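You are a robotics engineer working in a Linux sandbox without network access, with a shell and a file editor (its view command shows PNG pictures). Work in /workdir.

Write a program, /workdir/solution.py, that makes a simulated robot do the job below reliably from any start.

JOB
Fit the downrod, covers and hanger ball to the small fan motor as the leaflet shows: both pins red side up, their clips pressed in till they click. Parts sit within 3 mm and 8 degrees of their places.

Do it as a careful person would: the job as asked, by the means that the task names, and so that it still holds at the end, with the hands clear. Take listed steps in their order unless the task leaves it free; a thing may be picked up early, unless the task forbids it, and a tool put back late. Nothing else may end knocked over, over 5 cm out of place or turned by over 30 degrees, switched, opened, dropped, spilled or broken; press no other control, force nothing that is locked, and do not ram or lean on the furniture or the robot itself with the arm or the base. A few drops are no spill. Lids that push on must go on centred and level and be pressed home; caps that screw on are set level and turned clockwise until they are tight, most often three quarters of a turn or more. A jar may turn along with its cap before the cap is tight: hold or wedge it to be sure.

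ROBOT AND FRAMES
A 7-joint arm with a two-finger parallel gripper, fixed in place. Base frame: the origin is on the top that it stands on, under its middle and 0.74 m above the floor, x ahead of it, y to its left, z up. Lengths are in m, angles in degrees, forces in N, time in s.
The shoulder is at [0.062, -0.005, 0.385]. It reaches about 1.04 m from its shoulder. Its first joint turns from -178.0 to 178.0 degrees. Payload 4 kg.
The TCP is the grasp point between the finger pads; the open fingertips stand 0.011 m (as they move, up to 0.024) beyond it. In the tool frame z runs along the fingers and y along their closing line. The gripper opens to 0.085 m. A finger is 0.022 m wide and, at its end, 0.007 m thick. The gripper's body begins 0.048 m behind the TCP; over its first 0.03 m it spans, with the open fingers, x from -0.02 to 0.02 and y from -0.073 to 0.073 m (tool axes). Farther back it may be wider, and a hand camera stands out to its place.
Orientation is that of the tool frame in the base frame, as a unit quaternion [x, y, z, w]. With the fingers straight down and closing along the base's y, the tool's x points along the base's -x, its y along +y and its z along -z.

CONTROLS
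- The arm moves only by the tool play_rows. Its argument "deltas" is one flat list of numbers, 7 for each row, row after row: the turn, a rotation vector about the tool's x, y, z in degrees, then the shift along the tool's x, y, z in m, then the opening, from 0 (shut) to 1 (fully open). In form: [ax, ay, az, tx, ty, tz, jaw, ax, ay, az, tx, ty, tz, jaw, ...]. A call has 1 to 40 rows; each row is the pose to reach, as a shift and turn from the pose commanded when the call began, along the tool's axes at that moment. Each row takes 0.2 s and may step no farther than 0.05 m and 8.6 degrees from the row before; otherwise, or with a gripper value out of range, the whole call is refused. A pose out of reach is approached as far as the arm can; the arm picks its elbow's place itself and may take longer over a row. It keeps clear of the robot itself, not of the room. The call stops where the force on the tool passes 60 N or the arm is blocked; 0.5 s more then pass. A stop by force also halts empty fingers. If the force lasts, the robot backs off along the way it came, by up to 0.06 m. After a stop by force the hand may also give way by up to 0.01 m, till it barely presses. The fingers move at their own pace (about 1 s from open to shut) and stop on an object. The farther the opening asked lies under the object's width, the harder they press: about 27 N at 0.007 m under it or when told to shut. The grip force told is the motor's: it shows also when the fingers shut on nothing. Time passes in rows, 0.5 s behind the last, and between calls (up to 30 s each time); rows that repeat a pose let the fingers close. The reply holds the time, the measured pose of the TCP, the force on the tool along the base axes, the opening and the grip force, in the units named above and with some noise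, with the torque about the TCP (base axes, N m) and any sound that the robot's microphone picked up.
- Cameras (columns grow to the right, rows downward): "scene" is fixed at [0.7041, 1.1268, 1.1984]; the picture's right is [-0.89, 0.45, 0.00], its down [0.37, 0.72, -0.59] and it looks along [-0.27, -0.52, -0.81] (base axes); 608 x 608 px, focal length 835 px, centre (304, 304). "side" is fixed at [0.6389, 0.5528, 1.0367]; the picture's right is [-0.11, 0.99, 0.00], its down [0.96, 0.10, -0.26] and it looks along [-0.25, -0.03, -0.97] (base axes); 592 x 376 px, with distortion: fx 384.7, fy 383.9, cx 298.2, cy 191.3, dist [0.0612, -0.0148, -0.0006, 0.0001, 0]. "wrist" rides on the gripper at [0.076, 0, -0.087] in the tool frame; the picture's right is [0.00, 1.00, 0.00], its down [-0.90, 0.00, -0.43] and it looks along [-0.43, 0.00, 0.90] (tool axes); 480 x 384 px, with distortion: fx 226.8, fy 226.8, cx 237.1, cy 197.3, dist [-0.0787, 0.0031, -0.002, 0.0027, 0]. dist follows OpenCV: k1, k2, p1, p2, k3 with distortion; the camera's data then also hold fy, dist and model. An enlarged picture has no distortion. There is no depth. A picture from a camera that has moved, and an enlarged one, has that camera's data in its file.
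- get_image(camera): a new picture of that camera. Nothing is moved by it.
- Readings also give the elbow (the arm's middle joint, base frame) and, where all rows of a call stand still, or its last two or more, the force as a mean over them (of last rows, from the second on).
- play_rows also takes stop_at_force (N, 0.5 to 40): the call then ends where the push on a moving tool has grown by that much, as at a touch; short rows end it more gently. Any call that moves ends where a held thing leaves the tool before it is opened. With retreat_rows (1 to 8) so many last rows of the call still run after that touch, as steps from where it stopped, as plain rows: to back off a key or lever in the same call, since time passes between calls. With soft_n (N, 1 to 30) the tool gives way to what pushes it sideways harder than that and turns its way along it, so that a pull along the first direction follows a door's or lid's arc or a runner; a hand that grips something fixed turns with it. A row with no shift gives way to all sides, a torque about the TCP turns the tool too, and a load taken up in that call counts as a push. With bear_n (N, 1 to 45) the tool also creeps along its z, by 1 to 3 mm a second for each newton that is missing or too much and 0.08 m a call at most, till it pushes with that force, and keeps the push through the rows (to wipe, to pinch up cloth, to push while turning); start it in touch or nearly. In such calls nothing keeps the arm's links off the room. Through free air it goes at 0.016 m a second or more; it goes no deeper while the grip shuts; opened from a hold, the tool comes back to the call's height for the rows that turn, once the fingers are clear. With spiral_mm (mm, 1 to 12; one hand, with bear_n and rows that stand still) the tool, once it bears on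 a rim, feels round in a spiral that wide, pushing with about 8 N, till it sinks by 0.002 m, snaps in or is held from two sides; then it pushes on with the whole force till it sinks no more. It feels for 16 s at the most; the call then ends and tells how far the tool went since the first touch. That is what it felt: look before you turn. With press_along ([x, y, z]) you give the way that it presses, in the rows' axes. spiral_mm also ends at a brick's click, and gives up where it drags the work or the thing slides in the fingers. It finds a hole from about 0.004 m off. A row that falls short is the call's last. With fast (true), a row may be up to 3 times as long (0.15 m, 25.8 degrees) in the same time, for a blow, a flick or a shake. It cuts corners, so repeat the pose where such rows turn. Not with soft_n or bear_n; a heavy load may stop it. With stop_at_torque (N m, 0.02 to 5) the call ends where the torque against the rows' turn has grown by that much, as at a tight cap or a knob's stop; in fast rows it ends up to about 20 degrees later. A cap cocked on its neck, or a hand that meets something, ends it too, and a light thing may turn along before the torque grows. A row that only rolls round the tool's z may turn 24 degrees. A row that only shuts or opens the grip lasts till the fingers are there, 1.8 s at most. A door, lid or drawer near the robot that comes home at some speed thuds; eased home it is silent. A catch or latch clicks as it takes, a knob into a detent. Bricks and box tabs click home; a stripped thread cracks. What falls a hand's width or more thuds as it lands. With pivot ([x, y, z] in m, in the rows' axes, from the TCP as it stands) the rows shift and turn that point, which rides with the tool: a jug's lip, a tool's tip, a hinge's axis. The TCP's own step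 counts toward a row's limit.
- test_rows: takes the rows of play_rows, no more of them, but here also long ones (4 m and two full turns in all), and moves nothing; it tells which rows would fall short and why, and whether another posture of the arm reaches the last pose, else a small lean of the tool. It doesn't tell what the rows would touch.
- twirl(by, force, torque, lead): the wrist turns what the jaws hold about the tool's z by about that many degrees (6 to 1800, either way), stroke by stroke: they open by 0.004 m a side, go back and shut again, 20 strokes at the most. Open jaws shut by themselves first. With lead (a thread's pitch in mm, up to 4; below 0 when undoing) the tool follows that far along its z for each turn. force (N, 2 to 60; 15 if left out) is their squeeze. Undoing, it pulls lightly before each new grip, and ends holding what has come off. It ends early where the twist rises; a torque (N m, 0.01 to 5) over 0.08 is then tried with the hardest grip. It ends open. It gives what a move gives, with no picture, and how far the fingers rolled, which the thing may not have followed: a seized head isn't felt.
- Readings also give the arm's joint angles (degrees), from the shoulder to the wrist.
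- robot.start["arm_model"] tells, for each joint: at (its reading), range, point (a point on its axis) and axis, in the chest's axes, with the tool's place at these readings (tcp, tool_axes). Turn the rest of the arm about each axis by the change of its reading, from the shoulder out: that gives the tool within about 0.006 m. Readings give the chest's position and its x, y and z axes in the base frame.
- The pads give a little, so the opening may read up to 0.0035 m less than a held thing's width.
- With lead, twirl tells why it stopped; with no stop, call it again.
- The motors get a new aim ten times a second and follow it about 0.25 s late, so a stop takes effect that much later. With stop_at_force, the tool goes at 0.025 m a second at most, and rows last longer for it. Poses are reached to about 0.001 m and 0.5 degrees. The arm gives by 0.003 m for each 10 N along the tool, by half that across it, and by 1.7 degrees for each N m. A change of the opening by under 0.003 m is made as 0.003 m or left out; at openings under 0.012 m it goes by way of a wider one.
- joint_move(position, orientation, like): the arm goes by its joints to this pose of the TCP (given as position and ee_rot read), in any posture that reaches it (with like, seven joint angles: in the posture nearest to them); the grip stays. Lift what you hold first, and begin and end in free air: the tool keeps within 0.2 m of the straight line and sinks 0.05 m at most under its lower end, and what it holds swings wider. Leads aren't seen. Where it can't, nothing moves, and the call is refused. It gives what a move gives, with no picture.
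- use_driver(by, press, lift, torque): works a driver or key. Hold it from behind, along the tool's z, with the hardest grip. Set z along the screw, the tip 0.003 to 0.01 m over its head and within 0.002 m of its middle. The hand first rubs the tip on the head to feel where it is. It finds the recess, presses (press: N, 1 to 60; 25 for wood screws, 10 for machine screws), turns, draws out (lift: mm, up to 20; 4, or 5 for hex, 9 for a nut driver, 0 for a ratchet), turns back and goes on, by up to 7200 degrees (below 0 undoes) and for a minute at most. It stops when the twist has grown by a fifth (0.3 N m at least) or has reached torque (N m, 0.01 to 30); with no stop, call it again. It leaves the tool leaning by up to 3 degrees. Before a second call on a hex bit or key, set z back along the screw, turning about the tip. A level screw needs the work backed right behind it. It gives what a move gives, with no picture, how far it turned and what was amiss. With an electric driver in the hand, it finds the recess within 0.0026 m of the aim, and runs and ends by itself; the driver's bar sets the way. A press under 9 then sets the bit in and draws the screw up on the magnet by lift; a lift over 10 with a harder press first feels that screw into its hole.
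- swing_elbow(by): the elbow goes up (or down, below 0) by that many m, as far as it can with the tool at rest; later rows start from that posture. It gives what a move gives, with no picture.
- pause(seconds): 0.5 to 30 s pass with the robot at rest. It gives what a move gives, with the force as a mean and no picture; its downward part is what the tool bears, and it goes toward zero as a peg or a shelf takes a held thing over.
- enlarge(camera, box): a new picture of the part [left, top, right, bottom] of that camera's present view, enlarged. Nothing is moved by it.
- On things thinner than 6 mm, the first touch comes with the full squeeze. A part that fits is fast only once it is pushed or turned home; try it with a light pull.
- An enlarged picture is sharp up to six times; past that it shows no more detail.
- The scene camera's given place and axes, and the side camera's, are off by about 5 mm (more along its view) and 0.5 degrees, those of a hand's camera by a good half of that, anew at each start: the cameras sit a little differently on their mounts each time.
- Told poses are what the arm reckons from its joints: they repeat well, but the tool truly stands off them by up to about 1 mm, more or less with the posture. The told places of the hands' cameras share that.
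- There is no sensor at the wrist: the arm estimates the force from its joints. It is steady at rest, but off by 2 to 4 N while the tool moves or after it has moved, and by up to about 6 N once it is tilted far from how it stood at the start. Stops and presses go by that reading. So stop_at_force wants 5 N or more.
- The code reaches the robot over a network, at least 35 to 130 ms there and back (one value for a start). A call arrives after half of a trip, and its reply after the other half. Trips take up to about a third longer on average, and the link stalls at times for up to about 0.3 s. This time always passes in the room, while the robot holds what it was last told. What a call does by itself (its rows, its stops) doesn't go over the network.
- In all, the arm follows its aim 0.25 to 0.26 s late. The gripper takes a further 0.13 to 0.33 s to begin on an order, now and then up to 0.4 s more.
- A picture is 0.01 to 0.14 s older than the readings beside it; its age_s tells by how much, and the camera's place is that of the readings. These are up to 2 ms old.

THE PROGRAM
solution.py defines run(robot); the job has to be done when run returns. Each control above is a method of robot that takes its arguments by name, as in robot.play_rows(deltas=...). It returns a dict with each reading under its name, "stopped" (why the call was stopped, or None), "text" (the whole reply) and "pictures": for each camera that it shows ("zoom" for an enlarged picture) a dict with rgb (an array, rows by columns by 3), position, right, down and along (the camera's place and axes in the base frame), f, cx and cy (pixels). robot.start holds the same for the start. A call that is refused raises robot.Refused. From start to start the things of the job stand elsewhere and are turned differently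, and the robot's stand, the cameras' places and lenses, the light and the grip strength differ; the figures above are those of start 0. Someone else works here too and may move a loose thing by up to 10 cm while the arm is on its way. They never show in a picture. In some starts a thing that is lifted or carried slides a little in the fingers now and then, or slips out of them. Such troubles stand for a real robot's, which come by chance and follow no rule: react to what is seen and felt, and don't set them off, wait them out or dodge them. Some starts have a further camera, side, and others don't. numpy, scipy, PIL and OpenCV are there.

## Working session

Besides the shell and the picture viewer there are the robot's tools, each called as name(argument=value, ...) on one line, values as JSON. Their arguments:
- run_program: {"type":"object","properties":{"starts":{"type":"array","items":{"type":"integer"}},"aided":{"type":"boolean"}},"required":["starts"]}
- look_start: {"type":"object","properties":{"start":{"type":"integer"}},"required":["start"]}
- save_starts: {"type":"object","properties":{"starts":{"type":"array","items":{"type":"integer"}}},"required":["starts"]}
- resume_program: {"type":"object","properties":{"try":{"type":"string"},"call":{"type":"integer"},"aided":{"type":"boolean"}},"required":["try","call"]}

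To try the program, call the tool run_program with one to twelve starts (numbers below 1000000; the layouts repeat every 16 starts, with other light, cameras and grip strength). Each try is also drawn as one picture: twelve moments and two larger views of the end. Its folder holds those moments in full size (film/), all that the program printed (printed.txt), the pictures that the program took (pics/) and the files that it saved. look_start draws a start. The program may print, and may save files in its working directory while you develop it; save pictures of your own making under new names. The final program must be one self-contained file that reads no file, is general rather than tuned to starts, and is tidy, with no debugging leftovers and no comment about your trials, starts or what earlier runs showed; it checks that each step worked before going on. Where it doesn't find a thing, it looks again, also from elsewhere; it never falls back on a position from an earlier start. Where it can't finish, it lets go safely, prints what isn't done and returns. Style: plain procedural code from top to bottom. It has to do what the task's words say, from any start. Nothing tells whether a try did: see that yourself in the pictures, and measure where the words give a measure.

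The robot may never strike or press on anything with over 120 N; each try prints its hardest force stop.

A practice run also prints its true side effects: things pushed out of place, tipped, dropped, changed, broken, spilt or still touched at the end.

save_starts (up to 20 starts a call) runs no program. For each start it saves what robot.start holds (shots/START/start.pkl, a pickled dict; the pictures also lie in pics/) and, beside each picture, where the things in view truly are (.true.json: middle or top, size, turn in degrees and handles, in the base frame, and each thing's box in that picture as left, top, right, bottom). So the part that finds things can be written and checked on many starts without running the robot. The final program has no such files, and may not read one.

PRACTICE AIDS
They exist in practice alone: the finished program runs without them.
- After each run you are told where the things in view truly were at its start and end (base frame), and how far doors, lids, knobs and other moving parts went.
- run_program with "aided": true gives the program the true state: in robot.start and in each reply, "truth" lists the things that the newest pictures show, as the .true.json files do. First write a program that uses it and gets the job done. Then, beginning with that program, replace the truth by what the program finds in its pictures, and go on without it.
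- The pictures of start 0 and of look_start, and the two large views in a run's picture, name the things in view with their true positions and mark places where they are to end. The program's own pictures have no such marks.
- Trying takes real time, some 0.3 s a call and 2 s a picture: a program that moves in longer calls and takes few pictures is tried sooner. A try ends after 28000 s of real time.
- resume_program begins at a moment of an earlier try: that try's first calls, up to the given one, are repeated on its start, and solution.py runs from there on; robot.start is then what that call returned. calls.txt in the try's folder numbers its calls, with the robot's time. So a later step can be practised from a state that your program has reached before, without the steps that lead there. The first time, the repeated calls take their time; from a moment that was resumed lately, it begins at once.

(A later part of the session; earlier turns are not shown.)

```bash
cd /workdir && for r in runs/025_* runs/019_* runs/017_*; do echo "== $r"; grep -A3 ">> pick canopy" $r/log.txt | grep "#" | head -2 | sed 's/  */ /g' | cut -c1-140; done 2>/dev/null | head -120
```

```text
== runs/025_start176
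 #393 play_ t 567.9 [ -3.3 2.4 218.7] [-30.8 -44.3 179.9] F [-1. 1.6 -1.6] w 20.7 
 #394 play_ t 571.4 [ -3.4 3.2 310.2] [-30.8 -44.3 179.9] F [ 0. -0. -1.3] w 20.4 
== runs/025_start177
== runs/025_start178
== runs/025_start179
 #375 play_ t 527.4 [ -3.1 4.4 217.2] [ -61.7 -43. -178.4] F [-3.9 -2.5 2. ] w 20.9 
 #376 play_ t 530.1 [ -4. 5.8 306.9] [ -61.6 -42.2 -178.4] F [ -2.7 -1.6 -27.4] w 20.5 
== runs/025_start180
== runs/025_start181
 #406 play_ t 558.1 [ -5.3 -1.3 218.9] [ -1.2 -44.5 -179.5] F [ 0.4 1.7 -0.5] w 20.9 
 #407 play_ t 561.3 [ -5. -2.1 310.5] [ -1.2 -44.5 -179.5] F [ 0.6 0.8 -0.9] w 20.5 
== runs/025_start182
 #394 play_ t 577.1 [ -7. 0. 217.3] [ 1.7 -44.3 179.1] F [1.2 0.6 3.3] w 20.8 
 #395 play_ t 579.8 [ -6.7 -0.3 310.1] [ 1.5 -44.3 179.3] F [1.3 0.9 4.2] w 19.9 
== runs/025_start183
== runs/025_start184
 #436 play_ t 645.0 [ -5.3 4.3 217.5] [ -44.3 -43.2 -179.5] F [-0.9 -1.9 4. ] w 21.3 
 #437 play_ t 647.3 [ -3.7 4.9 281.4] [ -44.4 -43.6 -179.2] F [-0.2 -1.3 3.2] w 20.0 STOP row 3: the held thing left the tool; th 
== runs/025_start185
 #418 play_ t 612.5 [ -4.5 -1.2 216.5] [ -0.9 -44.1 -179.6] F [ 1.1 1.5 -3.1] w 20.6 
 #419 play_ t 614.9 [ -4.5 -0.9 309.8] [ -0.9 -44.1 -179.6] F [ 1.7 0.3 -3.4] w 20.3 
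== runs/025_start186
 #378 play_ t 526.2 [ -2.9 -1.5 219.4] [ -15.2 -44.4 -179.4] F [-1.6 -2.6 -1.5] w 21.2 
 #379 play_ t 530.0 [ -2.5 -0.9 309.5] [ -15.4 -44.3 -179.3] F [-1.4 -1.4 -0.6] w 20.0 
== runs/025_start187
 #392 play_ t 570.0 [ -3.7 2.1 217.6] [-28. -45.5 178.7] F [ 2.2 0.8 -0.6] w 20.9 
 #393 play_ t 573.2 [ -4.3 2.1 370.1] [-28.2 -45.5 178.8] F [ 1.7 -1.4 0.8] w 20.0 
== runs/019_start154
 #352 play_ t 499.0 [ -4.1 2.1 216.2] [-14.8 -43.7 179.9] F [1.3 1.5 0.7] w 21.3 
 #353 play_ t 502.1 [ -3.6 2.5 310.7] [-14.6 -43.5 179.8] F [ 1.2 -0.4 2.6] w 20.0 
== runs/019_start155
 #427 play_ t 597.0 [ -3.1 2.6 217.4] [ -30.8 -44. -179.5] F [-0.7 0.1 -1.8] w 20.7 {'stops so far': 1} 
 #428 play_ t 599.8 [ -2.8 2.1 341. ] [ -30.8 -44. -179.5] F [ 0.8 1.3 -2.1] w 19.6 {'stops so far': 1} 
== runs/019_start157
 #379 play_ t 540.5 [ -3.2 2.6 215.1] [-28.5 -54.9 177.5] F [2.1 1.1 1.4] w 20.7 
 #381 play_ t 555.0 [ -4. 2.4 340.6] [-28.4 -54.9 177.4] F [ 1.1 -0.2 0.6] w 19.6 
== runs/019_start158
 #328 play_ t 465.6 [ -5.7 1.3 215.8] [ -16.2 -44.2 -179.7] F [-0.3 0.7 -2.1] w 21.2 
 #329 play_ t 468.3 [ -5.2 1.6 294.6] [ -16. -43.8 -179.6] F [-1.4 0.9 -2. ] w 19.2 STOP row 5: the held thing left the tool; th 
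== runs/019_start160
 #341 play_ t 476.5 [ -5.2 4.8 217. ] [-27.7 -42.8 178. ] F [ 0.9 -1.5 2.6] w 20.9 
 #342 play_ t 482.5 [ -4.5 4.4 430.7] [-27.8 -42.8 178. ] F [-0.5 -2.6 2.1] w 20.3 
== runs/019_start162
 #362 play_ t 494.1 [ 4.5 -1.4 217. ] [ 164.9 -44.2 -180. ] F [-1.7 -1.3 0.3] w 21.2 
 #363 play_ t 496.1 [ 3.8 -1.2 281.7] [165.1 -44.3 179.8] F [-2.3 0.3 1. ] w 15.2 STOP row 4: the held thing left the tool; th 
== runs/019_start164
 #437 play_ t 555.0 [ -4.2 1.4 219.5] [ -45.2 -44.3 -179.4] F [-1. -0.4 -0. ] w 21.2 
 #438 play_ t 557.6 [ -3.1 2. 310. ] [ -45.3 -44.3 -179.3] F [-0.8 -1.1 0.4] w 20.4 
== runs/019_start165
 #387 play_ t 528.3 [ -4.6 -1. 218. ] [ -1.6 -45.1 -179.2] F [ 0.2 1.9 -1.7] w 20.5 
 #388 play_ t 531.8 [ -5.2 -0.3 310. ] [ -1.6 -45.1 -179.2] F [ 0.7 1.1 -1.1] w 19.8 
== runs/019_start167
 #413 play_ t 590.1 [ -5.8 4. 218.9] [ -31. -44.7 -179. ] F [-0.6 0.4 0.5] w 20.8 
 #414 play_ t 594.3 [ -5.9 3.9 399.5] [ -31.2 -44.7 -178.8] F [ 0.4 -0.3 1. ] w 20.5 
== runs/019_start169
 #403 play_ t 645.1 [ -5. -1.3 217.2] [ -1.2 -44.4 -179.5] F [-1.5 -0.2 -2.3] w 20.5 
 #404 play_ t 647.5 [ -5. -1.6 309.9] [ -1.1 -44.4 -179.7] F [-2.3 0.4 -2.4] w 19.8 
== runs/019_start172
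 #360 play_ t 554.3 [ 5.6 -1.3 217. ] [167. -44. 179.] F [0.5 0.4 0.3] w 21.3 
 #361 play_ t 556.8 [ 4.9 -1.1 281.5] [166.7 -44.3 179.5] F [ 0.8 -0.2 1. ] w 20.1 STOP row 4: the held thing left the tool; th 
== runs/019_start175
== runs/017_start128
== runs/017_start129
 #353 play_ t 508.8 [ -4.8 -2.5 219.2] [ 0.5 -44.5 179.8] F [-1.5 1.1 -0.9] w 20.7 
 #354 play_ t 512.5 [ -5.3 -2.4 310.7] [ 0.6 -44.6 179.5] F [-0.9 -1.3 -4.6] w 20.1 
== runs/017_start130
 #382 play_ t 612.2 [ 5.5 -1.8 217.1] [ 164.9 -43.6 -179.1] F [ 4.4 1. -1.1] w 21.1 
 #383 play_ t 614.5 [ 4.1 -1.9 282. ] [ 164.9 -43.7 -179.1] F [ 3.9 -0.8 0.5] w 16.0 STOP row 4: the held thing left the tool; th 
== runs/017_start131
 #358 play_ t 543.3 [ -1.8 5.4 217.1] [ -58.8 -44.5 -179.6] F [-0.6 -0.3 0.9] w 20.9 
 #359 play_ t 546.0 [ -2.3 5.5 310.7] [ -59. -44.4 -179.3] F [ 1.8 -0.7 2. ] w 19.6 
== runs/017_start132
 #452 play_ t 646.9 [ -3.9 3.4 218. ] [-43.9 -44.5 178.9] F [0.1 1.8 0.9] w 21.1 
 #453 play_ t 649.8 [ -4. 3.2 310.4] [-44.3 -44.6 179.5] F [-1.7 0.1 -0.7] w 20.4 
== runs/017_start133
 #341 play_ t 508.2 [ -5.9 -1.5 216.7] [ -0.3 -44.5 -179.7] F [-1.1 -3.5 -2.4] w 20.8 
 #342 play_ t 512.2 [ -6.3 -1.2 309.9] [ -0.3 -44.5 -179.7] F [-0.4 -2.4 -2.7] w 19.5 
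== runs/017_start134
 #368 play_ t 540.2 [ 0.3 3.4 224.6] [ -59.9 -44.4 -179.8] F [-0.4 3.3 -1. ] w 21.2 
 #369 play_ t 543.0 [ 0.6 3.7 309.7] [ -60.2 -44.4 -179.6] F [-1.1 5. -0.7] w 20.4 
== runs/017_start135
 #343 play_ t 487.6 [ -4.5 0.2 217.7] [-14.2 -44.7 179.7] F [ 0.3 2.1 -1.1] w 21.3 
 #344 play_ t 490.5 [ -4. 0.5 309.9] [-14.3 -44.7 179.8] F [-0.4 1.6 -1.3] w 19.9 
== runs/017_start136
 #436 play_ t 674.4 [ -3.1 -1. 218.6] [ -0.5 -44.5 179.8] F [-0.1 -0.6 -2.4] w 20.5 
 #437 play_ t 676.8 [ -3.4 -1.3 310.4] [ -0.4 -44.6 179.7] F [-0.6 0.1 -1.9] w 19.5 
== runs/017_start137
 #479 play_ t 821.0 [ -6.7 -0.8 217.5] [ 0.1 -44. -179.6] F [ 1.9 0.5 -2.2] w 20.8 
 #480 play_ t 825.3 [ -5.9 0. 278.8] [ 0.2 -44. -179.5] F [ 0.4 0.6 -1.5] w 19.5 
== runs/017_start140
 #353 play_ t 524.4 [ 4.3 -3. 217.6] [166.3 -44.6 179.2] F [-0.1 2.1 -3.9] w 21.2 
 #354 play_ t 526.9 [ 4. -3.2 280.1] [166. -44.5 179.8] F [-2.3 0.7 -2.2] w 20.0 
== runs/017_start143
 #349 play_ t 527.9 [ -5.6 3. 217.1] [-29.1 -43.4 179.2] F [ 2.6 -0.1 0.2] w 20.9 
 #350 play_ t 531.7 [ -5.4 2.5 400.4] [-29.1 -43.4 179.3] F [2.1 0.4 1. ] w 20.1 
```

```bash
cd /workdir && cat src/c_vision.py
```

```text
# ---------------------------------------------------------------- fitting outlines to pictures

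def doubt(body, spread, axes=np.eye(4)):
    """Takes the body's pose as known but for this spread along and about the axes, which are given in its own frame."""
    R, p = axes[:3, :3], axes[:3, 3]
    motions = np.block([[R, np.radians(np.cross(p, R.T)).T], [np.zeros((3, 3)), R]]) * spread
    body.update(prior=body["T"].copy(), trust=inverse(motions @ motions.T))
    if body["shape"] and body["shape"].get("plain"):
        body["trust"][5, 5] += 100   # nothing shows how it is turned about its axis
    return body


def estimate(T, spread, shape=None, held=False):
    """A pose that fitting may improve. That of a held thing is given in the tool frame."""
    return doubt(dict(T=T.copy(), shape=shape, held=held), spread)


def rely_on(body, slack):
    """Takes the last fit as what is known of the pose from now on, with some slack."""
    body.update(prior=body["T"].copy(), trust=inverse(body["scatter"] + np.diag(np.square(slack))))


def camera_pose(picture):
    T = shift(1000 * np.asarray(picture["position"]))
    axes = np.column_stack([picture["right"], picture["down"], picture["along"]])
    T[:3, :3] = Rotation.from_matrix(axes).as_matrix()
    return T


def make_view(picture, camera):
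    """An undistorted picture with all that is needed to project into it."""
    f, cx, cy = picture["f"], picture["cx"] - 0.5, picture["cy"] - 0.5
    rgb = np.ascontiguousarray(picture["rgb"], np.uint8)
    if picture.get("dist") is not None:
        lens = np.array([[f, 0, cx], [0, picture.get("fy", f), cy], [0, 0, 1]])
        rgb = cv2.undistort(rgb, lens, np.asarray(picture["dist"], float), None,
                            np.array([[f, 0, cx], [0, f, cy], [0, 0, 1]]))
    soft = cv2.GaussianBlur(np.sqrt(rgb.astype(np.float32) + 8), (0, 0), 0.8)
    gx, gy = (cv2.Scharr(soft, -1, i, 1 - i) / 32 for i in (1, 0))
    told, drift = camera_pose(picture), rig["drift"].copy()
    drift[:3, 3] *= 1.5 / max(np.linalg.norm(drift[:3, 3]), 1.5)   # the arm's reckoning is never farther off
    return dict(camera=camera, rgb=rgb, gx=gx, gy=gy, f=f, centre=np.array([cx, cy]), told=told,
                grain=max(0.03, 2.5 * float(np.percentile(np.linalg.norm(gx, axis=2), 40))),
                lens=rig["lens"][camera], drift=estimate(drift, [0.7] * 3 + [0.1] * 3), links=links(rig["joints"], 14),
                tool=told @ inverse(rig["mount"]) if camera == "wrist" else rig["tool"].copy(), width=rig["width"])


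def true_tool(view):
    """Where the tool stood; the drift is what the arm's own reckoning is off by."""
    return view["tool"] @ view["drift"]["T"]


def eye_pose(view):
    return (true_tool(view) @ rig["mount"] if view["camera"] == "wrist" else view["told"]) @ view["lens"]["T"]


def project(view, points):
    local = carry(inverse(eye_pose(view)), points)
    return view["f"] * local[..., :2] / np.maximum(local[..., 2:], 1.0) + view["centre"]


def on_plane(view, pixels, height):
    """Where the rays through these pixels meet a level plane."""
    eye = eye_pose(view)
    flat = (np.asarray(pixels, float) - view["centre"]) / view["f"]
    rays = flat @ eye[:3, :2].T + eye[:3, 2]
    return eye[:3, 3] + rays * (height - eye[2, 3]) / np.minimum(rays[..., 2:], -1e-3)


def in_picture(view, pixels, border=2):
    rows, columns = view["rgb"].shape[:2]
    return np.all((pixels >= border) & (pixels <= np.array([columns, rows]) - 1 - border), axis=-1)


def sample(image, pixels):
    """Bilinear samples at a two-dimensional array of pixels."""
    return cv2.remap(image, pixels.astype(np.float32), None, cv2.INTER_LINEAR)


def placed(body, view):
    return true_tool(view) @ body["T"] if body["held"] else body["T"]


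def hidden(points, eye, shape, T):
    """Which points a shape standing at T hides from the eye."""
    back = inverse(T)
    points = carry(back, points)
    sight = carry(back, eye) - points
    rays = unit(sight)
    middle, radius = shape["bound"]
    nearest = np.sum((middle - points) * rays, axis=1)
    half = np.sqrt(np.maximum(radius ** 2 + nearest ** 2 - np.sum((middle - points) ** 2, axis=1), 0))
    first, last = np.maximum(nearest - half, 0.5), np.minimum(nearest + half, np.linalg.norm(sight, axis=1) - 25)
    meets = np.flatnonzero((half > 0) & (last > first))
    steps = first[meets, None] + (last - first)[meets, None] * np.linspace(0, 1, 70) ** 1.3
    covered = np.zeros(len(points), bool)
    covered[meets] = shape["solid"](points[meets, None] + steps[..., None] * rays[meets, None]).any(axis=1)
    return covered


def in_sight(view, points, bodies):
    """The indices of the points that lie in the picture and that neither the robot nor these bodies hide."""
    eye = eye_pose(view)[:3, 3]
    seen = np.flatnonzero(in_picture(view, project(view, points)))
    if view["camera"] == "scene":
        off_ray = np.cross(unit(points[seen] - eye)[:, None], view["links"] - eye)
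        nearer = np.linalg.norm(view["links"] - eye, axis=1) < np.linalg.norm(points[seen] - eye, axis=1)[:, None]
        seen = seen[~np.any(nearer & (np.linalg.norm(off_ray, axis=2) < 50), axis=1)]
        seen = seen[~hidden(points[seen], eye, STAND, np.eye(4))]
    hand = hand_shape(view["width"] if view["width"] > 3 else -2)   # nothing is made out through a mere slit
    for shape, pose in [(b["shape"], placed(b, view)) for b in bodies] + [(hand, true_tool(view))]:
        seen = seen[~hidden(points[seen], eye, shape, pose)]
    return seen


def outline(view, body, others=()):
    """Points and tangents, in the body's frame, of the edges that the view should show."""
    T = placed(body, view)
    points, tangents = edges_from(body["shape"], carry(inverse(T), eye_pose(view)[:3, 3]))
    seen = in_sight(view, carry(T, points), [body] + [other for other in others if other is not body])
    return points[seen], tangents[seen]


def pixels_and_normals(view, body, points, tangents):
    T = placed(body, view)
    pixels = project(view, carry(T, points))
    along = unit(project(view, carry(T, points + 0.1 * tangents)) - pixels)
    return pixels, along[:, ::-1] * [1, -1]


def pixels_per_mm(view, body):
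    return view["f"] / np.linalg.norm(carry(placed(body, view), body["shape"]["bound"][0]) - eye_pose(view)[:3, 3])


def sides(view, body):
    """How many pixels beside the outline its edges lie: a wire has two."""
    half = WIRE / 2 * pixels_per_mm(view, body)
    return (-half, half) if "wire" in body["shape"] else (0.0,)


def edge_strength(view, pixels, normals, offsets):
    """Contrast across the outline, at these offsets along each normal, in units of the picture's grain."""
    total = 0
    for aside in (-1.2, 0, 1.2):
        spots = (pixels + aside * normals[:, ::-1] * [-1, 1])[:, None] + offsets[:, None] * normals[:, None]
        total = total + sample(view["gx"], spots) * normals[:, :1, None] + sample(view["gy"], spots) * normals[:, 1:, None]
    return np.linalg.norm(total, axis=2) / (3 * view["grain"])


def nearest_edges(view, body, pixels, normals, reach):
    """For each outline point the offset of the likeliest edge within reach, and how clear it is (0 to 1)."""
    offsets, halves = np.arange(-np.ceil(reach) - 1, np.ceil(reach) + 2), sides(view, body)
    strength = np.prod([edge_strength(view, pixels, normals, offsets + h) for h in halves], axis=0) ** (1 / len(halves))
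    before, here, after = strength[:, :-2], strength[:, 1:-1], strength[:, 2:]
    clear = np.where((here >= before) & (here > after), here ** 2 / (here ** 2 + 2.5), 0)
    best = np.argmax(clear * here ** 0.3 * np.exp(-(offsets[1:-1] / reach) ** 2), axis=1)
    a, b, c, clear = (v[np.arange(len(best)), best] for v in (before, here, after, clear))
    return offsets[1:-1][best] + np.clip((c - a) / np.maximum(4 * b - 2 * a - 2 * c, 1e-6), -0.5, 0.5), clear


def support(view, body, others=(), reach=1.6):
    """The share of the body's outline in sight that lies on edges of the picture, and the share that is in sight."""
    points, tangents = outline(view, body, others)
    if len(points) < 12:
        return 0.0, 0.0
    offsets, clear = nearest_edges(view, body, *pixels_and_normals(view, body, points, tangents), reach)
    return float(np.mean(clear * (np.abs(offsets) <= reach))), min(1.0, len(points) / len(body["shape"]["lines"]))


def edge_maps(view):
    """For twelve directions, how clearly an edge crosses each near every pixel."""
    if "maps" not in view:
        xx, xy, yy = (np.sum(view[a] * view[b], axis=2) for a, b in (("gx", "gx"), ("gx", "gy"), ("gy", "gy")))
        energy = xx + yy
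        sharp = energy / (energy + 0.6 * cv2.dilate(energy, np.ones((3, 3))) + 5 * view["grain"] ** 2) / (energy + 1e-9)
        view["maps"] = []
        for a in np.arange(12) * np.pi / 12:
            c, s = float(np.cos(a)), float(np.sin(a))
            along = c * c * xx + 2 * c * s * xy + s * s * yy
            response = 1.6 * sharp * along * (along / (energy + 1e-9)) ** 4
            view["maps"].append(cv2.GaussianBlur(cv2.dilate(response, np.ones((2, 2))), (0, 0), 1.0))
    return view["maps"]


def colour_maps(view):
    """How well every pixel matches each of the parts' colours."""
    if "colours" not in view:
        r, g, b = np.moveaxis(cv2.GaussianBlur(view["rgb"].astype(np.float32) + 4, (0, 0), 0.8), -1, 0)

        def between(value, none, full):
            return np.clip((value - none) / (full - none), 0, 1)

        grey = between(g / b, 1.48, 1.34) * between(r / g, 0.8, 0.9) * between(r / g, 1.25, 1.15)
        black = between(g, 150, 105) * between(g - r, 12, 6) * between(r - b, 40, 25)
        view["colours"] = dict(grey=grey, other=1 - grey, white=grey * between(g, 60, 110), black=black,
                               red=between(r / g, 1.25, 1.7) * between((g - b) / np.maximum(r - b, 1), 0.46, 0.34),
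                               brass=between(g / b, 1.6, 2.1) * between(r / g, 0.95, 1.05))
    return view["colours"]


def patches(part, T, eye):
    """The colours and points by which a part standing at T is known from the eye."""
    sight = unit(carry(inverse(T), eye))
    return [(colour, carry(T, points)) for colour, points, facing in PAINT[part] if facing is None or sight @ facing > 0.3]


def slide(maps, pixels, reach):
    """The mean of each map at its pixel, for every shift of the pixels by up to reach."""
    side = 2 * reach + 1
    total = np.zeros((side, side), np.float32)
    for image, (u, v) in zip(maps, (np.floor(pixels + 1).astype(int) - reach).tolist()):
        window = image[max(v, 0):max(v + side, 0), max(u, 0):max(u + side, 0)]
        if window.size:
            total[max(-v, 0):max(-v, 0) + window.shape[0], max(-u, 0):max(-u, 0) + window.shape[1]] += window
    return total / max(len(pixels), 1)


def shift_scores(view, body, pixels, normals, reach):
    """How well an outline lies on the edges when shifted by each step up to reach pixels."""
    maps = [edge_maps(view)[k] for k in np.round(np.arctan2(normals[:, 1], normals[:, 0]) / np.pi * 12).astype(int) % 12]
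    return np.mean([slide(maps, pixels + half * normals, reach) for half in sides(view, body)], axis=0)


def best_shift(view, body, pixels, normals, reach):
    reach = int(np.ceil(reach))
    score = shift_scores(view, body, pixels, normals, reach)
    steps = np.arange(-reach, reach + 1) / reach
    row, column = np.unravel_index(np.argmax(score * (1 - 0.1 * (steps ** 2 + steps[:, None] ** 2))), score.shape)
    return np.array([column - reach, row - reach], float)


def solve(matches, unknowns, tolerance):
    """Moves the unknown poses so that the matched outline points fall on their edges."""
    where = {id(u): slice(6 * i, 6 * i + 6) for i, u in enumerate(unknowns)}
    for _ in range(3):
        errors = [inverse(u["prior"]) @ u["T"] for u in unknowns]
        H = block_diag(*[u["trust"] for u in unknowns])
        g = H @ np.concatenate([np.r_[E[:3, 3], turn_vector(E)] for E in errors])
        for view, body, points, normals, targets, clear in matches:
            T = inverse(eye_pose(view)) @ placed(body, view)
            local = carry(T, points)
            flat = local[:, :2] / local[:, 2:]
            miss = np.sum((view["f"] * flat + view["centre"] - targets) * normals, axis=1)
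            pull = view["f"] / local[:, 2:] * np.c_[normals, -np.sum(flat * normals, axis=1)]
            J = np.zeros((len(points), len(g)))
            to_tool = inverse(true_tool(view)) @ eye_pose(view)
            drifts = int(body["held"]) - int(view["camera"] == "wrist")
            for u, way, at in ((body, pull @ T[:3, :3], points), (view["lens"], -pull, local),
                               (view["drift"], drifts * pull @ to_tool[:3, :3].T, carry(to_tool, local))):
                if id(u) in where:
                    J[:, where[id(u)]] = np.c_[way, np.radians(np.cross(at, way))]
            noise = 0.3 ** 2 + (0.1 * pixels_per_mm(view, body)) ** 2
            weight = clear / (1 + (miss / tolerance) ** 2) ** 2 * 16 / (len(points) + 40) / noise
            H += J.T @ (J * weight[:, None])
            g += J.T @ (miss * weight)
        scatter = inverse(H)
        step = -scatter @ g
        for u in unknowns:
            part = where[id(u)]
            u.update(T=u["T"] @ shift(step[part][:3]) @ turn(step[part][3:]), scatter=scatter[part, part])


def fit(pairs, unknowns, search=0.0, others=(), reaches=(9, 6, 4, 2.5, 2)):
    """Fits the unknowns to pairs of a view and a body, after a coarse search over so many mm.

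    Returns each pair's support and share in sight."""
    for step, reach in enumerate(([None] if search else []) + list(reaches)):
        if step % 2 == 0 or search and step == 1:
            outlines = [(view, body, *outline(view, body, others)) for view, body in pairs]
        matches = []
        for view, body, points, tangents in outlines:
            if len(points) >= 12:
                pixels, normals = pixels_and_normals(view, body, points, tangents)
                if reach is None:
                    jump, clear = best_shift(view, body, pixels, normals, search * pixels_per_mm(view, body)), 0.5
                else:
                    offsets, clear = nearest_edges(view, body, pixels, normals, reach)
                    jump = offsets[:, None] * normals
                matches.append((view, body, points, normals, pixels + jump, clear))
        solve(matches, unknowns, 0.7 * (reach or 1e3))
    return np.array([support(view, body, others) for view, body in pairs])
```

```bash
cd /workdir && cat src/g_find.py && cat src/f_kit.py
```

```text
# ---------------------------------------------------------------- measuring parts

SEEN = 0.55   # the agreement from which a part counts as seen


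def tool_now():
    return rig["tool"] @ rig["drift"]


def pose_of(name):
    return tool_now() @ things[name]["T"] if things[name]["held"] else things[name]["T"]


def middle_of(name):
    return carry(pose_of(name), things[name]["shape"]["bound"][0])


def bystanders(but=None):
    """What may stand between a camera and a part."""
    return [thing for name, thing in things.items() if name != but and not thing.get("lost")]


def share_in_sight(view, name):
    return len(outline(view, things[name], bystanders())[0]) / len(things[name]["shape"]["lines"])


def both_cameras(point, size):
    wrist, scene = close_up("wrist", point, size), close_up("scene", point, size)
    scene["drift"] = wrist["drift"]
    return [wrist, scene]


def frame_size(shape):
    return 2.3 * shape["bound"][1] + 20


def doubt_resting(body, spread):
    """Doubts a pose along and about the base's axes through the middle of the part."""
    return doubt(body, spread, inverse(body["T"]) @ shift(carry(body["T"], body["shape"]["bound"][0])))


def agreement(found):
    """The share of an outline that lies on edges, over several views, each counted by how much of it it shows.

    A view that agrees counts for more than one that doesn't, since something unknown may stand in that one's way."""
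    weights = np.minimum(found[:, 1], 0.3) * (0.3 + found[:, 0])
    return float(found[:, 0] @ weights / max(weights.sum(), 0.15))


def best_fit(views, bodies, free, others, searches, enough=0.75):
    """Fits the free bodies, the drift and the scene camera, with ever wider searches while a body sits badly.

    Changes nothing; returns the first body's agreement, and each unknown with its fitted pose."""
    unknowns = [*free, views[0]["drift"], views[1]["lens"]]
    start, best = [u["T"] for u in unknowns], None
    for search in searches:
        found = fit([(view, body) for body in bodies for view in views], unknowns, search, others)
        quality = [agreement(rows) for rows in found.reshape(len(bodies), len(views), 2)]
        if best is None or sum(quality) > sum(best[0]) + 0.03:
            best = quality, [(u, u["T"]) for u in unknowns]
        for u, T in zip(unknowns, start):
            u["T"] = T
        if min(best[0]) > enough:
            break
    return best[0][0], best[1]


def observe(views, free, fixed=()):
    """Refits the free things to the views, and the arm's drift by the fixed ones.

    Returns the agreement of the first of the free things; if that one is not seen, nothing is changed."""
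    bodies = [things[name] for name in (*free, *fixed)]
    quality, fitted = best_fit(views, bodies, bodies[:len(free)], bystanders(), (0, 4, 12))
    if quality > SEEN:
        for unknown, T in fitted:
            unknown["T"] = T
        rig["drift"] = views[0]["drift"]["T"]
    return quality


def match(view, part, body, points, tangents, reach):
    """Slides an outline and the part's colours over the picture by up to reach mm. Returns the best score and its shift."""
    steps = int(reach * pixels_per_mm(view, body))
    scores = shift_scores(view, body, *pixels_and_normals(view, body, points, tangents), steps)
    colours = patches(part, placed(body, view), eye_pose(view)[:3, 3])
    for colour, probes in colours:
        weight = 0.35 if colour == "other" else 0.6
        scores *= 1 - weight + weight * slide([colour_maps(view)[colour]] * len(probes), project(view, probes), steps)
    _, score, _, jump = cv2.minMaxLoc(scores)
    telling = part != "pin" or any(colour == "red" for colour, _ in colours)
    return score * (1.0 if telling else 0.75), np.subtract(jump, steps)


def tint(views, part, body, others):
    """How well the colours at a part's place match its own, in the views that show them."""
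    matches = {}
    for view in views:
        for colour, probes in patches(part, placed(body, view), eye_pose(view)[:3, 3]):
            probes = probes[in_sight(view, probes, others)]
            if len(probes):
                matches.setdefault(colour, []).append(sample(colour_maps(view)[colour], project(view, probes)[None]).mean())
    return float(np.mean([np.mean(values) for values in matches.values()] or [1.0]))


def redness(views, pin):
    """How red the place of a pin's red face is, in the view that shows it best, if only as a sliver."""
    probes = np.array([circle(2, z, 4)[:, :3] + 5.5 * X for z in (6.8, 7.2, 7.6)])
    facing = [view for view in views if unit(carry(inverse(placed(pin, view)), eye_pose(view)[:3, 3]))[2] > 0.03]
    return max((sample(colour_maps(view)["red"], project(view, carry(placed(pin, view), probes))).mean(axis=1).max()
                for view in facing), default=0.0)


def likeliest(views, name, guesses, resting=False):
    """Fits the most promising of these guesses at a part. Returns the best one's agreement, its likeness and itself.

    The likeness goes by the colours and, for a part that rests on the floor, by whether it touches that."""
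    part, others, rated = kind(name), bystanders(name), []

    def promise(body):
        outlines = [(view, *outline(view, body, others)) for view in views]
        return sum(match(view, part, body, points[::2], tangents[::2], 4)[0] for view, points, tangents in outlines if len(points) > 24)

    for body in sorted(guesses, key=promise, reverse=True)[:5]:
        quality, fitted = best_fit(views, [body], [body], others, (0, 5), enough=0.9)
        body["T"] = fitted[0][1]
        flipped = dict(body, T=body["T"] @ turn(X, 180))
        if part == "pin" and redness(views, flipped) > max(0.3, redness(views, body)):
            body = flipped
        afloat = np.clip(abs(floor_distance(part, body["T"])) - 2, 0, 4) if resting else 0
        rated.append((quality, (0.4 + 0.6 * tint(views, part, body, others)) * (1 - 0.06 * afloat), body))
    return max(rated, key=lambda rating: rating[0] * rating[1])


# ---------------------------------------------------------------- finding the parts

def attitudes(part, fallen):
    """For each way that a part may rest, its poses turned about the vertical."""
    found = []
    for rest in rests(part)[:None if fallen else 1]:
        upright, large = abs(rest[2, 2]) > 0.999, SHAPES[part]["bound"][1] > 50
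        step = 360 if upright and part not in ("ball", "clip") else 5 if large else 12
        rolls = (0, 90, 180, 270) if part == "pin" and rest[2, 2] > 0.9 else (0,)
        found.append([turn(Z, yaw) @ rest @ turn(X, roll) for yaw in range(0, 180 if upright and part != "clip" else 360, step) for roll in rolls])
    return found


def scan(view, part, spots, poses, reach):
    """Slides the part in each pose over the picture, up to reach mm from each spot. Returns pairs of score and pose."""
    shape, eye, found = SHAPES[part], eye_pose(view)[:3, 3], []
    for spot, pose in product(spots, poses):
        body = dict(T=shift(spot) @ pose, shape=shape, held=False)
        points, tangents = edges_from(shape, carry(inverse(body["T"]), eye))
        chosen = np.linspace(0, len(points) - 1, 130).astype(int)
        chosen = chosen[~hidden(carry(body["T"], points[chosen]), eye, shape, body["T"])]
        score, jump = match(view, part, body, points[chosen], tangents[chosen], reach)
        middle = carry(body["T"], shape["bound"][0])
        found.append((score, shift(on_plane(view, project(view, middle) + jump, middle[2]) - middle) @ body["T"]))
    return found


def best_first(found, least):
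    return [T for score, T in sorted(found, key=lambda pair: -pair[0]) if score > least]


def sweep(view, part, fallen):
    """Scans all of the board and the table round it that the view shows. Returns poses, the likeliest first."""
    found = []
    for poses in attitudes(part, fallen):
        pitch = np.clip(2600 / carry(poses[0], SHAPES[part]["skin"])[:, 2].max(), 25, 130)
        spots = carry(kit(), [(x + pitch / 2, y + pitch / 2, BOARD_TOP) for x in np.arange(-450, 450, pitch)
                              for y in np.arange(-225, 165, pitch)])
        found += scan(view, part, spots[in_picture(view, project(view, spots), -pitch / 3)], poses, 0.6 * pitch)
    return best_first(found, 0.25)


def variants(part, T, eye):
    """Guesses at a part that is seen at about T: turned about its axis and, at the board's edge, tilted."""
    shape = SHAPES[part]
    middle = carry(T, shape["bound"][0])
    edge = np.abs(carry(inverse(kit()), middle)[:2] - SHAPES["board"]["bound"][0][:2]) - [360, 160]
    astride = bool(abs(edge.max()) < shape["bound"][1])
    if part == "pin":
        tilts = [turn(np.cross(Z, T[:3, 0]), tilt) for tilt in (0, -6, -12, 9, 17, 24)]
        spins = [turn(X, roll) for roll in (0, 90, 180, 270)]
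    else:
        tilts = [turn(kit()[:3, 1 - np.argmax(edge)], tilt) for tilt in (0, 12, -12)]
        spins = [turn(Z, spin) for spin in (range(0, 180, 15) if part in ("rod", "ball") else (0,))]
    guesses = []
    for (tilt, on_table), spin in product([(tilts[0], True)] * astride + [(tilt, False) for tilt in tilts[:9 if astride else 1]], spins):
        pose = turned_about(T @ spin, middle, tilt)
        for _ in range(4):
            gap = carry(pose, shape["skin"])[:, 2].min() if on_table else floor_distance(part, pose)
            pose = shift((middle - eye) * gap / (eye[2] - middle[2])) @ pose
        guesses.append(doubt_resting(dict(T=pose, shape=shape, held=False), [3, 3, 2, *[5 if astride else 2] * 2, 8]))
    return guesses


def recognise(name, T, fallen=None):
    """Looks closely for a part at T or, if told whether it may have fallen, in any pose there. Returns whether it is found."""
    part, shape = kind(name), SHAPES[kind(name)]
    middle = carry(T, shape["bound"][0])
    views = both_cameras(middle, frame_size(shape) + 15)
    guesses = [doubt_resting(dict(T=T, shape=shape, held=False), [3, 3, 2, 2, 2, 8])]
    if fallen is not None:
        poses = [pose for poses in attitudes(part, fallen) for pose in poses]
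        rough = best_first(scan(views[0], part, [[*middle[:2], BOARD_TOP]], poses, 20), 0.15)[:4]
        guesses = [guess for pose in rough for guess in variants(part, pose, eye_pose(views[0])[:3, 3])]
    if guesses:
        quality, likeness, body = likeliest(views, name, guesses, resting=fallen is not None)
        if max(quality * likeness, quality - 0.3) > (0.78 if part == "clip" else 0.58) and is_vacant(name, body["T"]):
            things[name] = dict(body, quality=quality)
            return True
    return False


def look_for(name, view, poses, fallen):
    """Looks at the part's holder and then at the first few different places of these poses. Returns whether it is found."""
    if any(recognise(name, T) for T in holder_poses(name)):
        return True
    tried = []
    for T in poses():
        middle = carry(T, SHAPES[kind(name)]["bound"][0])
        new = len(tried) < 4 and all(np.linalg.norm(middle - other) > 20 for other in tried)
        if new and is_vacant(name, T) and len(in_sight(view, middle[None], bystanders(name))):
            tried.append(middle)
            if recognise(name, T, fallen):
                return True
    return False


def search(names, near=()):
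    """Looks down on the table from one place after another, first over the given points, till the parts are found."""
    missing, fallen = list(names), len(near) > 0
    lookouts = [carry(inverse(kit()), point)[:2] for point in near]
    for x, y in lookouts + [(230, -50), (-230, -50), (0, -130), (330, -150), (-330, -150), (150, 60), (-150, 60)]:
        with suppress(Trouble):
            over(x, y)
            view = mosaic()
            swept = cache(lambda part: sweep(view, part, fallen))
            missing = [name for name in missing if not look_for(name, view, lambda: swept(kind(name)), fallen)]
        if not missing:
            return
    raise Impasse("not found: " + ", ".join(missing))


# ---------------------------------------------------------------- finding the kit

def kit_from_colour(views):
    """The pose at which the green board, with the motor standing on it, best matches the views."""
    pitch, axis = 6.0, np.arange(-1250.0, 1251.0, 6.0)
    x, y = np.meshgrid(axis, axis)
    layers = []
    for height in (BOARD_TOP, 45.0):
        green = np.zeros(x.shape, np.float32)
        for view in views:
            pixels = project(view, np.dstack([x, y, np.full(x.shape, height)]))
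            r, g, b = np.moveaxis(sample(view["rgb"], pixels).astype(np.float32) + 3, -1, 0)
            green += np.where((g > 1.12 * r) & (g > 1.18 * b), 1.0, -0.3) * in_picture(view, pixels) * (r + g + b > 15)
        layers.append(np.clip(green, -0.3, 1))
    u, v = np.meshgrid(*[np.arange(-75, 76) * pitch] * 2)
    motor = cv2.filter2D(layers[1], -1, -2 * (np.hypot(u, v) < 98).astype(np.float32))
    best = (-np.inf, None)
    for yaw in range(0, 360, 3):
        outside = SHAPES["board"]["distance"](carry(turn(Z, -yaw), np.dstack([u, v, np.full(u.shape, BOARD_TOP)])))
        pattern = np.where(outside <= 0, np.hypot(u, v) > 150, -1.5 * (outside < 40)).astype(np.float32)
        _, score, _, (column, row) = cv2.minMaxLoc(cv2.filter2D(layers[0], -1, pattern) + motor)
        if score > best[0]:
            best = score, shift(axis[column], axis[row], 0) @ turn(Z, yaw)
    return best[1]


def place_kit(T):
    for name in ("motor", "board", "holders"):
        things[name] = estimate(T, [4, 4, 0.3, 0.03, 0.03, 0.5], SHAPES[name])


def outward(point):
    """The azimuth that points away from the robot."""
    return heading(point - rig["arm"]["points"][0])


def over(x, y):
    """Brings the wrist camera high over a point of the kit frame, with the fingers out of the way."""
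    point = carry(kit(), [x, y, BOARD_TOP])
    look_from(point - 115 * turn(Z, outward(point))[:3, 0], outward(point), -10, 460)
    return point


def find_kit():
    """Finds the board and the motor on it; where the guess is not borne out, looks from further places."""
    views = [snapshot("scene"), snapshot("wrist")]
    for azimuth in (0, 50, -50, 100, -100):
        place_kit(kit_from_colour(views))
        board = doubt(things["board"], [30, 30, 0.3, 0.03, 0.03, 4])
        try:
            over(0, -30)
            views.append(snapshot("wrist"))
            found = fit([(views[-1], board)], [board, rig["lens"]["wrist"]], 40, [things["motor"]])[0, 0]
            if found > 0.5:
                return place_kit(board["T"])
        except Trouble:
            pass
        things.clear()
        travel(turn(Z, azimuth) @ shift(480, 0, 420) @ hand_turn(0, -20))
        views.append(snapshot("wrist"))
    raise Trouble("the kit was not found")


def calibrate():
    """Measures how both cameras really sit, on the coupling and on the fingers."""
    motor, board, lens = things["motor"], things["board"], rig["lens"]
    coupling, pairs = carry(kit(), [0, 0, 105]), []
    set_jaws(50)
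    for azimuth in (-80, 0, 80):
        T = shift(coupling + [0, 0, 80]) @ hand_turn(outward(coupling) + azimuth)
        glide(T) if pairs else travel(T)
        pairs.append((close_up("wrist", coupling, 90), motor))
    unknowns = [motor, lens["wrist"]] + [view["drift"] for view, _ in pairs]
    fit(pairs, unknowns, 15)
    for opening in (50, 14):
        set_jaws(opening)
        view = close_up("wrist", carry(rig["tool"], [6, 0, 0]), max(45, opening + 25))
        pairs.append((view, estimate(np.eye(4), [1] * 6, fingers_shape(view["width"]), held=True)))
    found = fit(pairs, unknowns, 2)
    if found[:, 0].min() < 0.6:
        raise Trouble("the motor's coupling was not recognised")
    place_kit(motor["T"])
    set_jaws(FULL_OPENING)


def calibrate_scene_camera():
    """Measures how the scene camera really stands, on the board and the coupling."""
    lens, motor = rig["lens"]["scene"], things["motor"]
    pairs = [(snapshot("scene"), things["board"])]
    fit(pairs, [lens], 30, [motor])
    pairs.append((close_up("scene", carry(kit(), [0, 0, 105]), 90), motor))
    fit(pairs, [lens], 8, [motor])
    rely_on(lens, [0.7, 0.7, 1.5, 0.02, 0.02, 0.1])
```

```bash
cd /workdir && for r in 176 178; do echo == $r; tail -12 runs/025_start$r/log.txt | sed 's/  */ /g' | cut -c1-170; done; cat t/p10.py; sed -n 1,136p src/b_shapes.py | grep -n "def hand_shape" -A32
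```

```text
== 176
 #763 enlarge scene
 view 324 scene
OBSERVE ok ['upper pin', 'ball', 'rod'] [] 0.80 [[0.76, 0.66], [0.84, 0.69]] drift [-1.7 -0.1 0.7] [-0. -0.1 0. ]
 upper pin change [ 1.2 -0.2 0.1] [ 0.3 -0.6 -0.4] now [ 14.7 -4.1 226.3] [-1.3 -0.3 1.2] misfit [0.9 0.6 1. ]
 ball change [ 0.7 0.4 -0. ] [ 0.1 0.6 -0.1] now [ -2.4 -2. 194.4] [-1.9 0.4 1.7] misfit [-0.2 0.9 1.2]
 rod change [ 0. 0. -0.] [ 0.4 0.3 -0.1] now [-4.1 1.7 90.7] [-1.8 1.5 2.1] misfit [-0.3 0.5 4.1]
DONE upper pin [0.9 0.6 1. ] [ 14.7 -4.1 226.3] [-1.3 -0.3 1.2]
==== checkpoint upper pin call 763
>> square_up upper clip
TROUBLE there is no way to reach the upper clip
 #764 play_ {'stop_at_force': 15} t 1074.5 [ 38.4 -7.1 354.7] [ -1.7 17.2 -177.4] F [ 0.9 -0.6 -1.9] w 18.0 
END real 1969
== 178
OBSERVE ok ['lower clip', 'lower pin', 'rod'] ['motor'] 0.93 [[0.86, 0.87], [0.99, 0.31]] drift [-0.9 0.2 -0.2] [-0. -0.1 -0.1]
 lower clip change [1. 0. 0.1] [ 7.2 -0.8 0.4] now [-19.2 0.7 96.4] [ 7.4 -0.8 0.4] misfit [0. 0.4 7.3]
 lower pin change [0.6 0.1 0.1] [0.3 0. 3. ] now [ 17. 0.2 106.1] [-0.5 0.1 -1.1] misfit [1. 1. 1.3]
 rod change [ 0. -0.1 0. ] [-0.1 0.1 -0. ] now [-0.4 0.5 91.1] [-0.8 0.1 0. ] misfit [0.1 0.4 1. ]
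 #293 get_image wrist
TRUE cross pin [ 1.2 -0.5 107.1] yaw -0.0 tilt 1
TRUE spring clip [-19.8 2.6 117.1] yaw 11.0 tilt 1
 #294 get_image scene
>> square_up lower clip
TROUBLE there is no way to reach the lower clip
 #295 play_ {'stop_at_force': 15} t 382.5 [-35.6 2.6 268.8] [-179.8 9.1 -179.8] F [-0.3 -0.4 -1.3] w 8.0 
END real 748
# fingertip press ways and rolled pin plans in all layouts
from dev import *
import sys
for n in range(16):
    world(n); out=[]
    for k in [k for k in things if k[:3] in ('pin','cli')]: del things[k]
    for name in SEATS:
        things[name]=estimate(seat_of(name),[1]*6,SHAPES[kind(name)])
        if kind(name)=='clip':
            goal,known=goals_for(name,30)[0],{}
            r=cheapest(loop_pinches(),lambda w:cost_of_fitting(name,w,goal,known),6)[:1]
            out.append('%s %s'%(name,[('%.0f'%c,"%.1f"%hand_room(seat_of(name)@w["T"],7.5,[name]),w["cost"].__round__(1)) for c,w in r]))
    print(n,*out)
106:def hand_shape(width):
107-    width = round(2 * width) / 2
108-    if ("hand", width) not in rig:
109-        half, tip = width / 2, fingertip(width)
110-        blocks = [(-20, 20, -42, 42, -85, -48), (-39, 39, -39, 39, -190, -82), (-60, -37, -15, 15, -120, -79),
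111-                  (62, 98, -14, 14, -116, -80), (39, 62, -8, 8, -128, -100), (39, 77, -46, 46, -180, -135)]
112-        for s in (-1, 1):
113-            blocks += [(-11, 11, s * half, s * (half + 6.6), tip - 37.5, tip),
114-                       (-7, 7, s * (half + 6), s * (half + 13.3), tip - 44, tip - 5.5),
115-                       (-13, 13, s * (half + 2), s * (half + 31), tip - 56, tip - 43)]
116-            for k in (0.2, 0.5, 0.8):
117-                inner, outer, z = np.array([half + 4, half + 33, tip - 54]) * (1 - k) + k * np.array([7, 57 + 0.4 * half, -66])
118-                blocks += [(-19.5, 19.5, s * inner, s * (inner + 20), z - 9, z + 5), (-11, 11, s * inner, s * outer, z - 9, z + 5)]
119-        shape = block_shape(blocks, pitch=9.0)
120-        tips = [stroke([(-x, half + y, tip - z), (x, half + y, tip - z)], 2) for x, y, z in ((11, 6.6, 0), (7, 13.3, 5.5))]
121-        rig["hand", width] = dict(shape, skin=np.vstack([shape["skin"], both_sides(np.vstack(tips))[:, :3]]))
122-    return rig["hand", width]
123-
124-
125-def fingers_shape(width):
126-    """The edges of the fingers that the wrist camera sees."""
127-    half, tip, lines = width / 2 + 0.1, fingertip(width), []
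128-    for s in (-1, 1):
129-        inner, outer = s * (half + 1.6), s * (half + 6.65)
130-        lines += [stroke([(x, y, tip - 36.5), (x, y, tip - 4)]) for x, y in ((11, inner), (11, outer), (-11, s * half))]
131-        lines += [stroke([(x, inner, z), (x, outer, z)], 0.3)[2:-2] for x, z in ((11, tip - 37.45), (10.1, tip - 0.9))]
132-        lines.append(stroke([(6.8, s * (half + 13.7), tip - 30), (6.8, s * (half + 13.7), tip - 12)]))
133-        lines.append(stroke([(6.8, s * (half + 8), tip - 5.65), (6.8, s * (half + 10.5), tip - 5.65)], 0.3))
134-    return dict(hand_shape(width), lines=np.vstack(lines))
135-
136-
```

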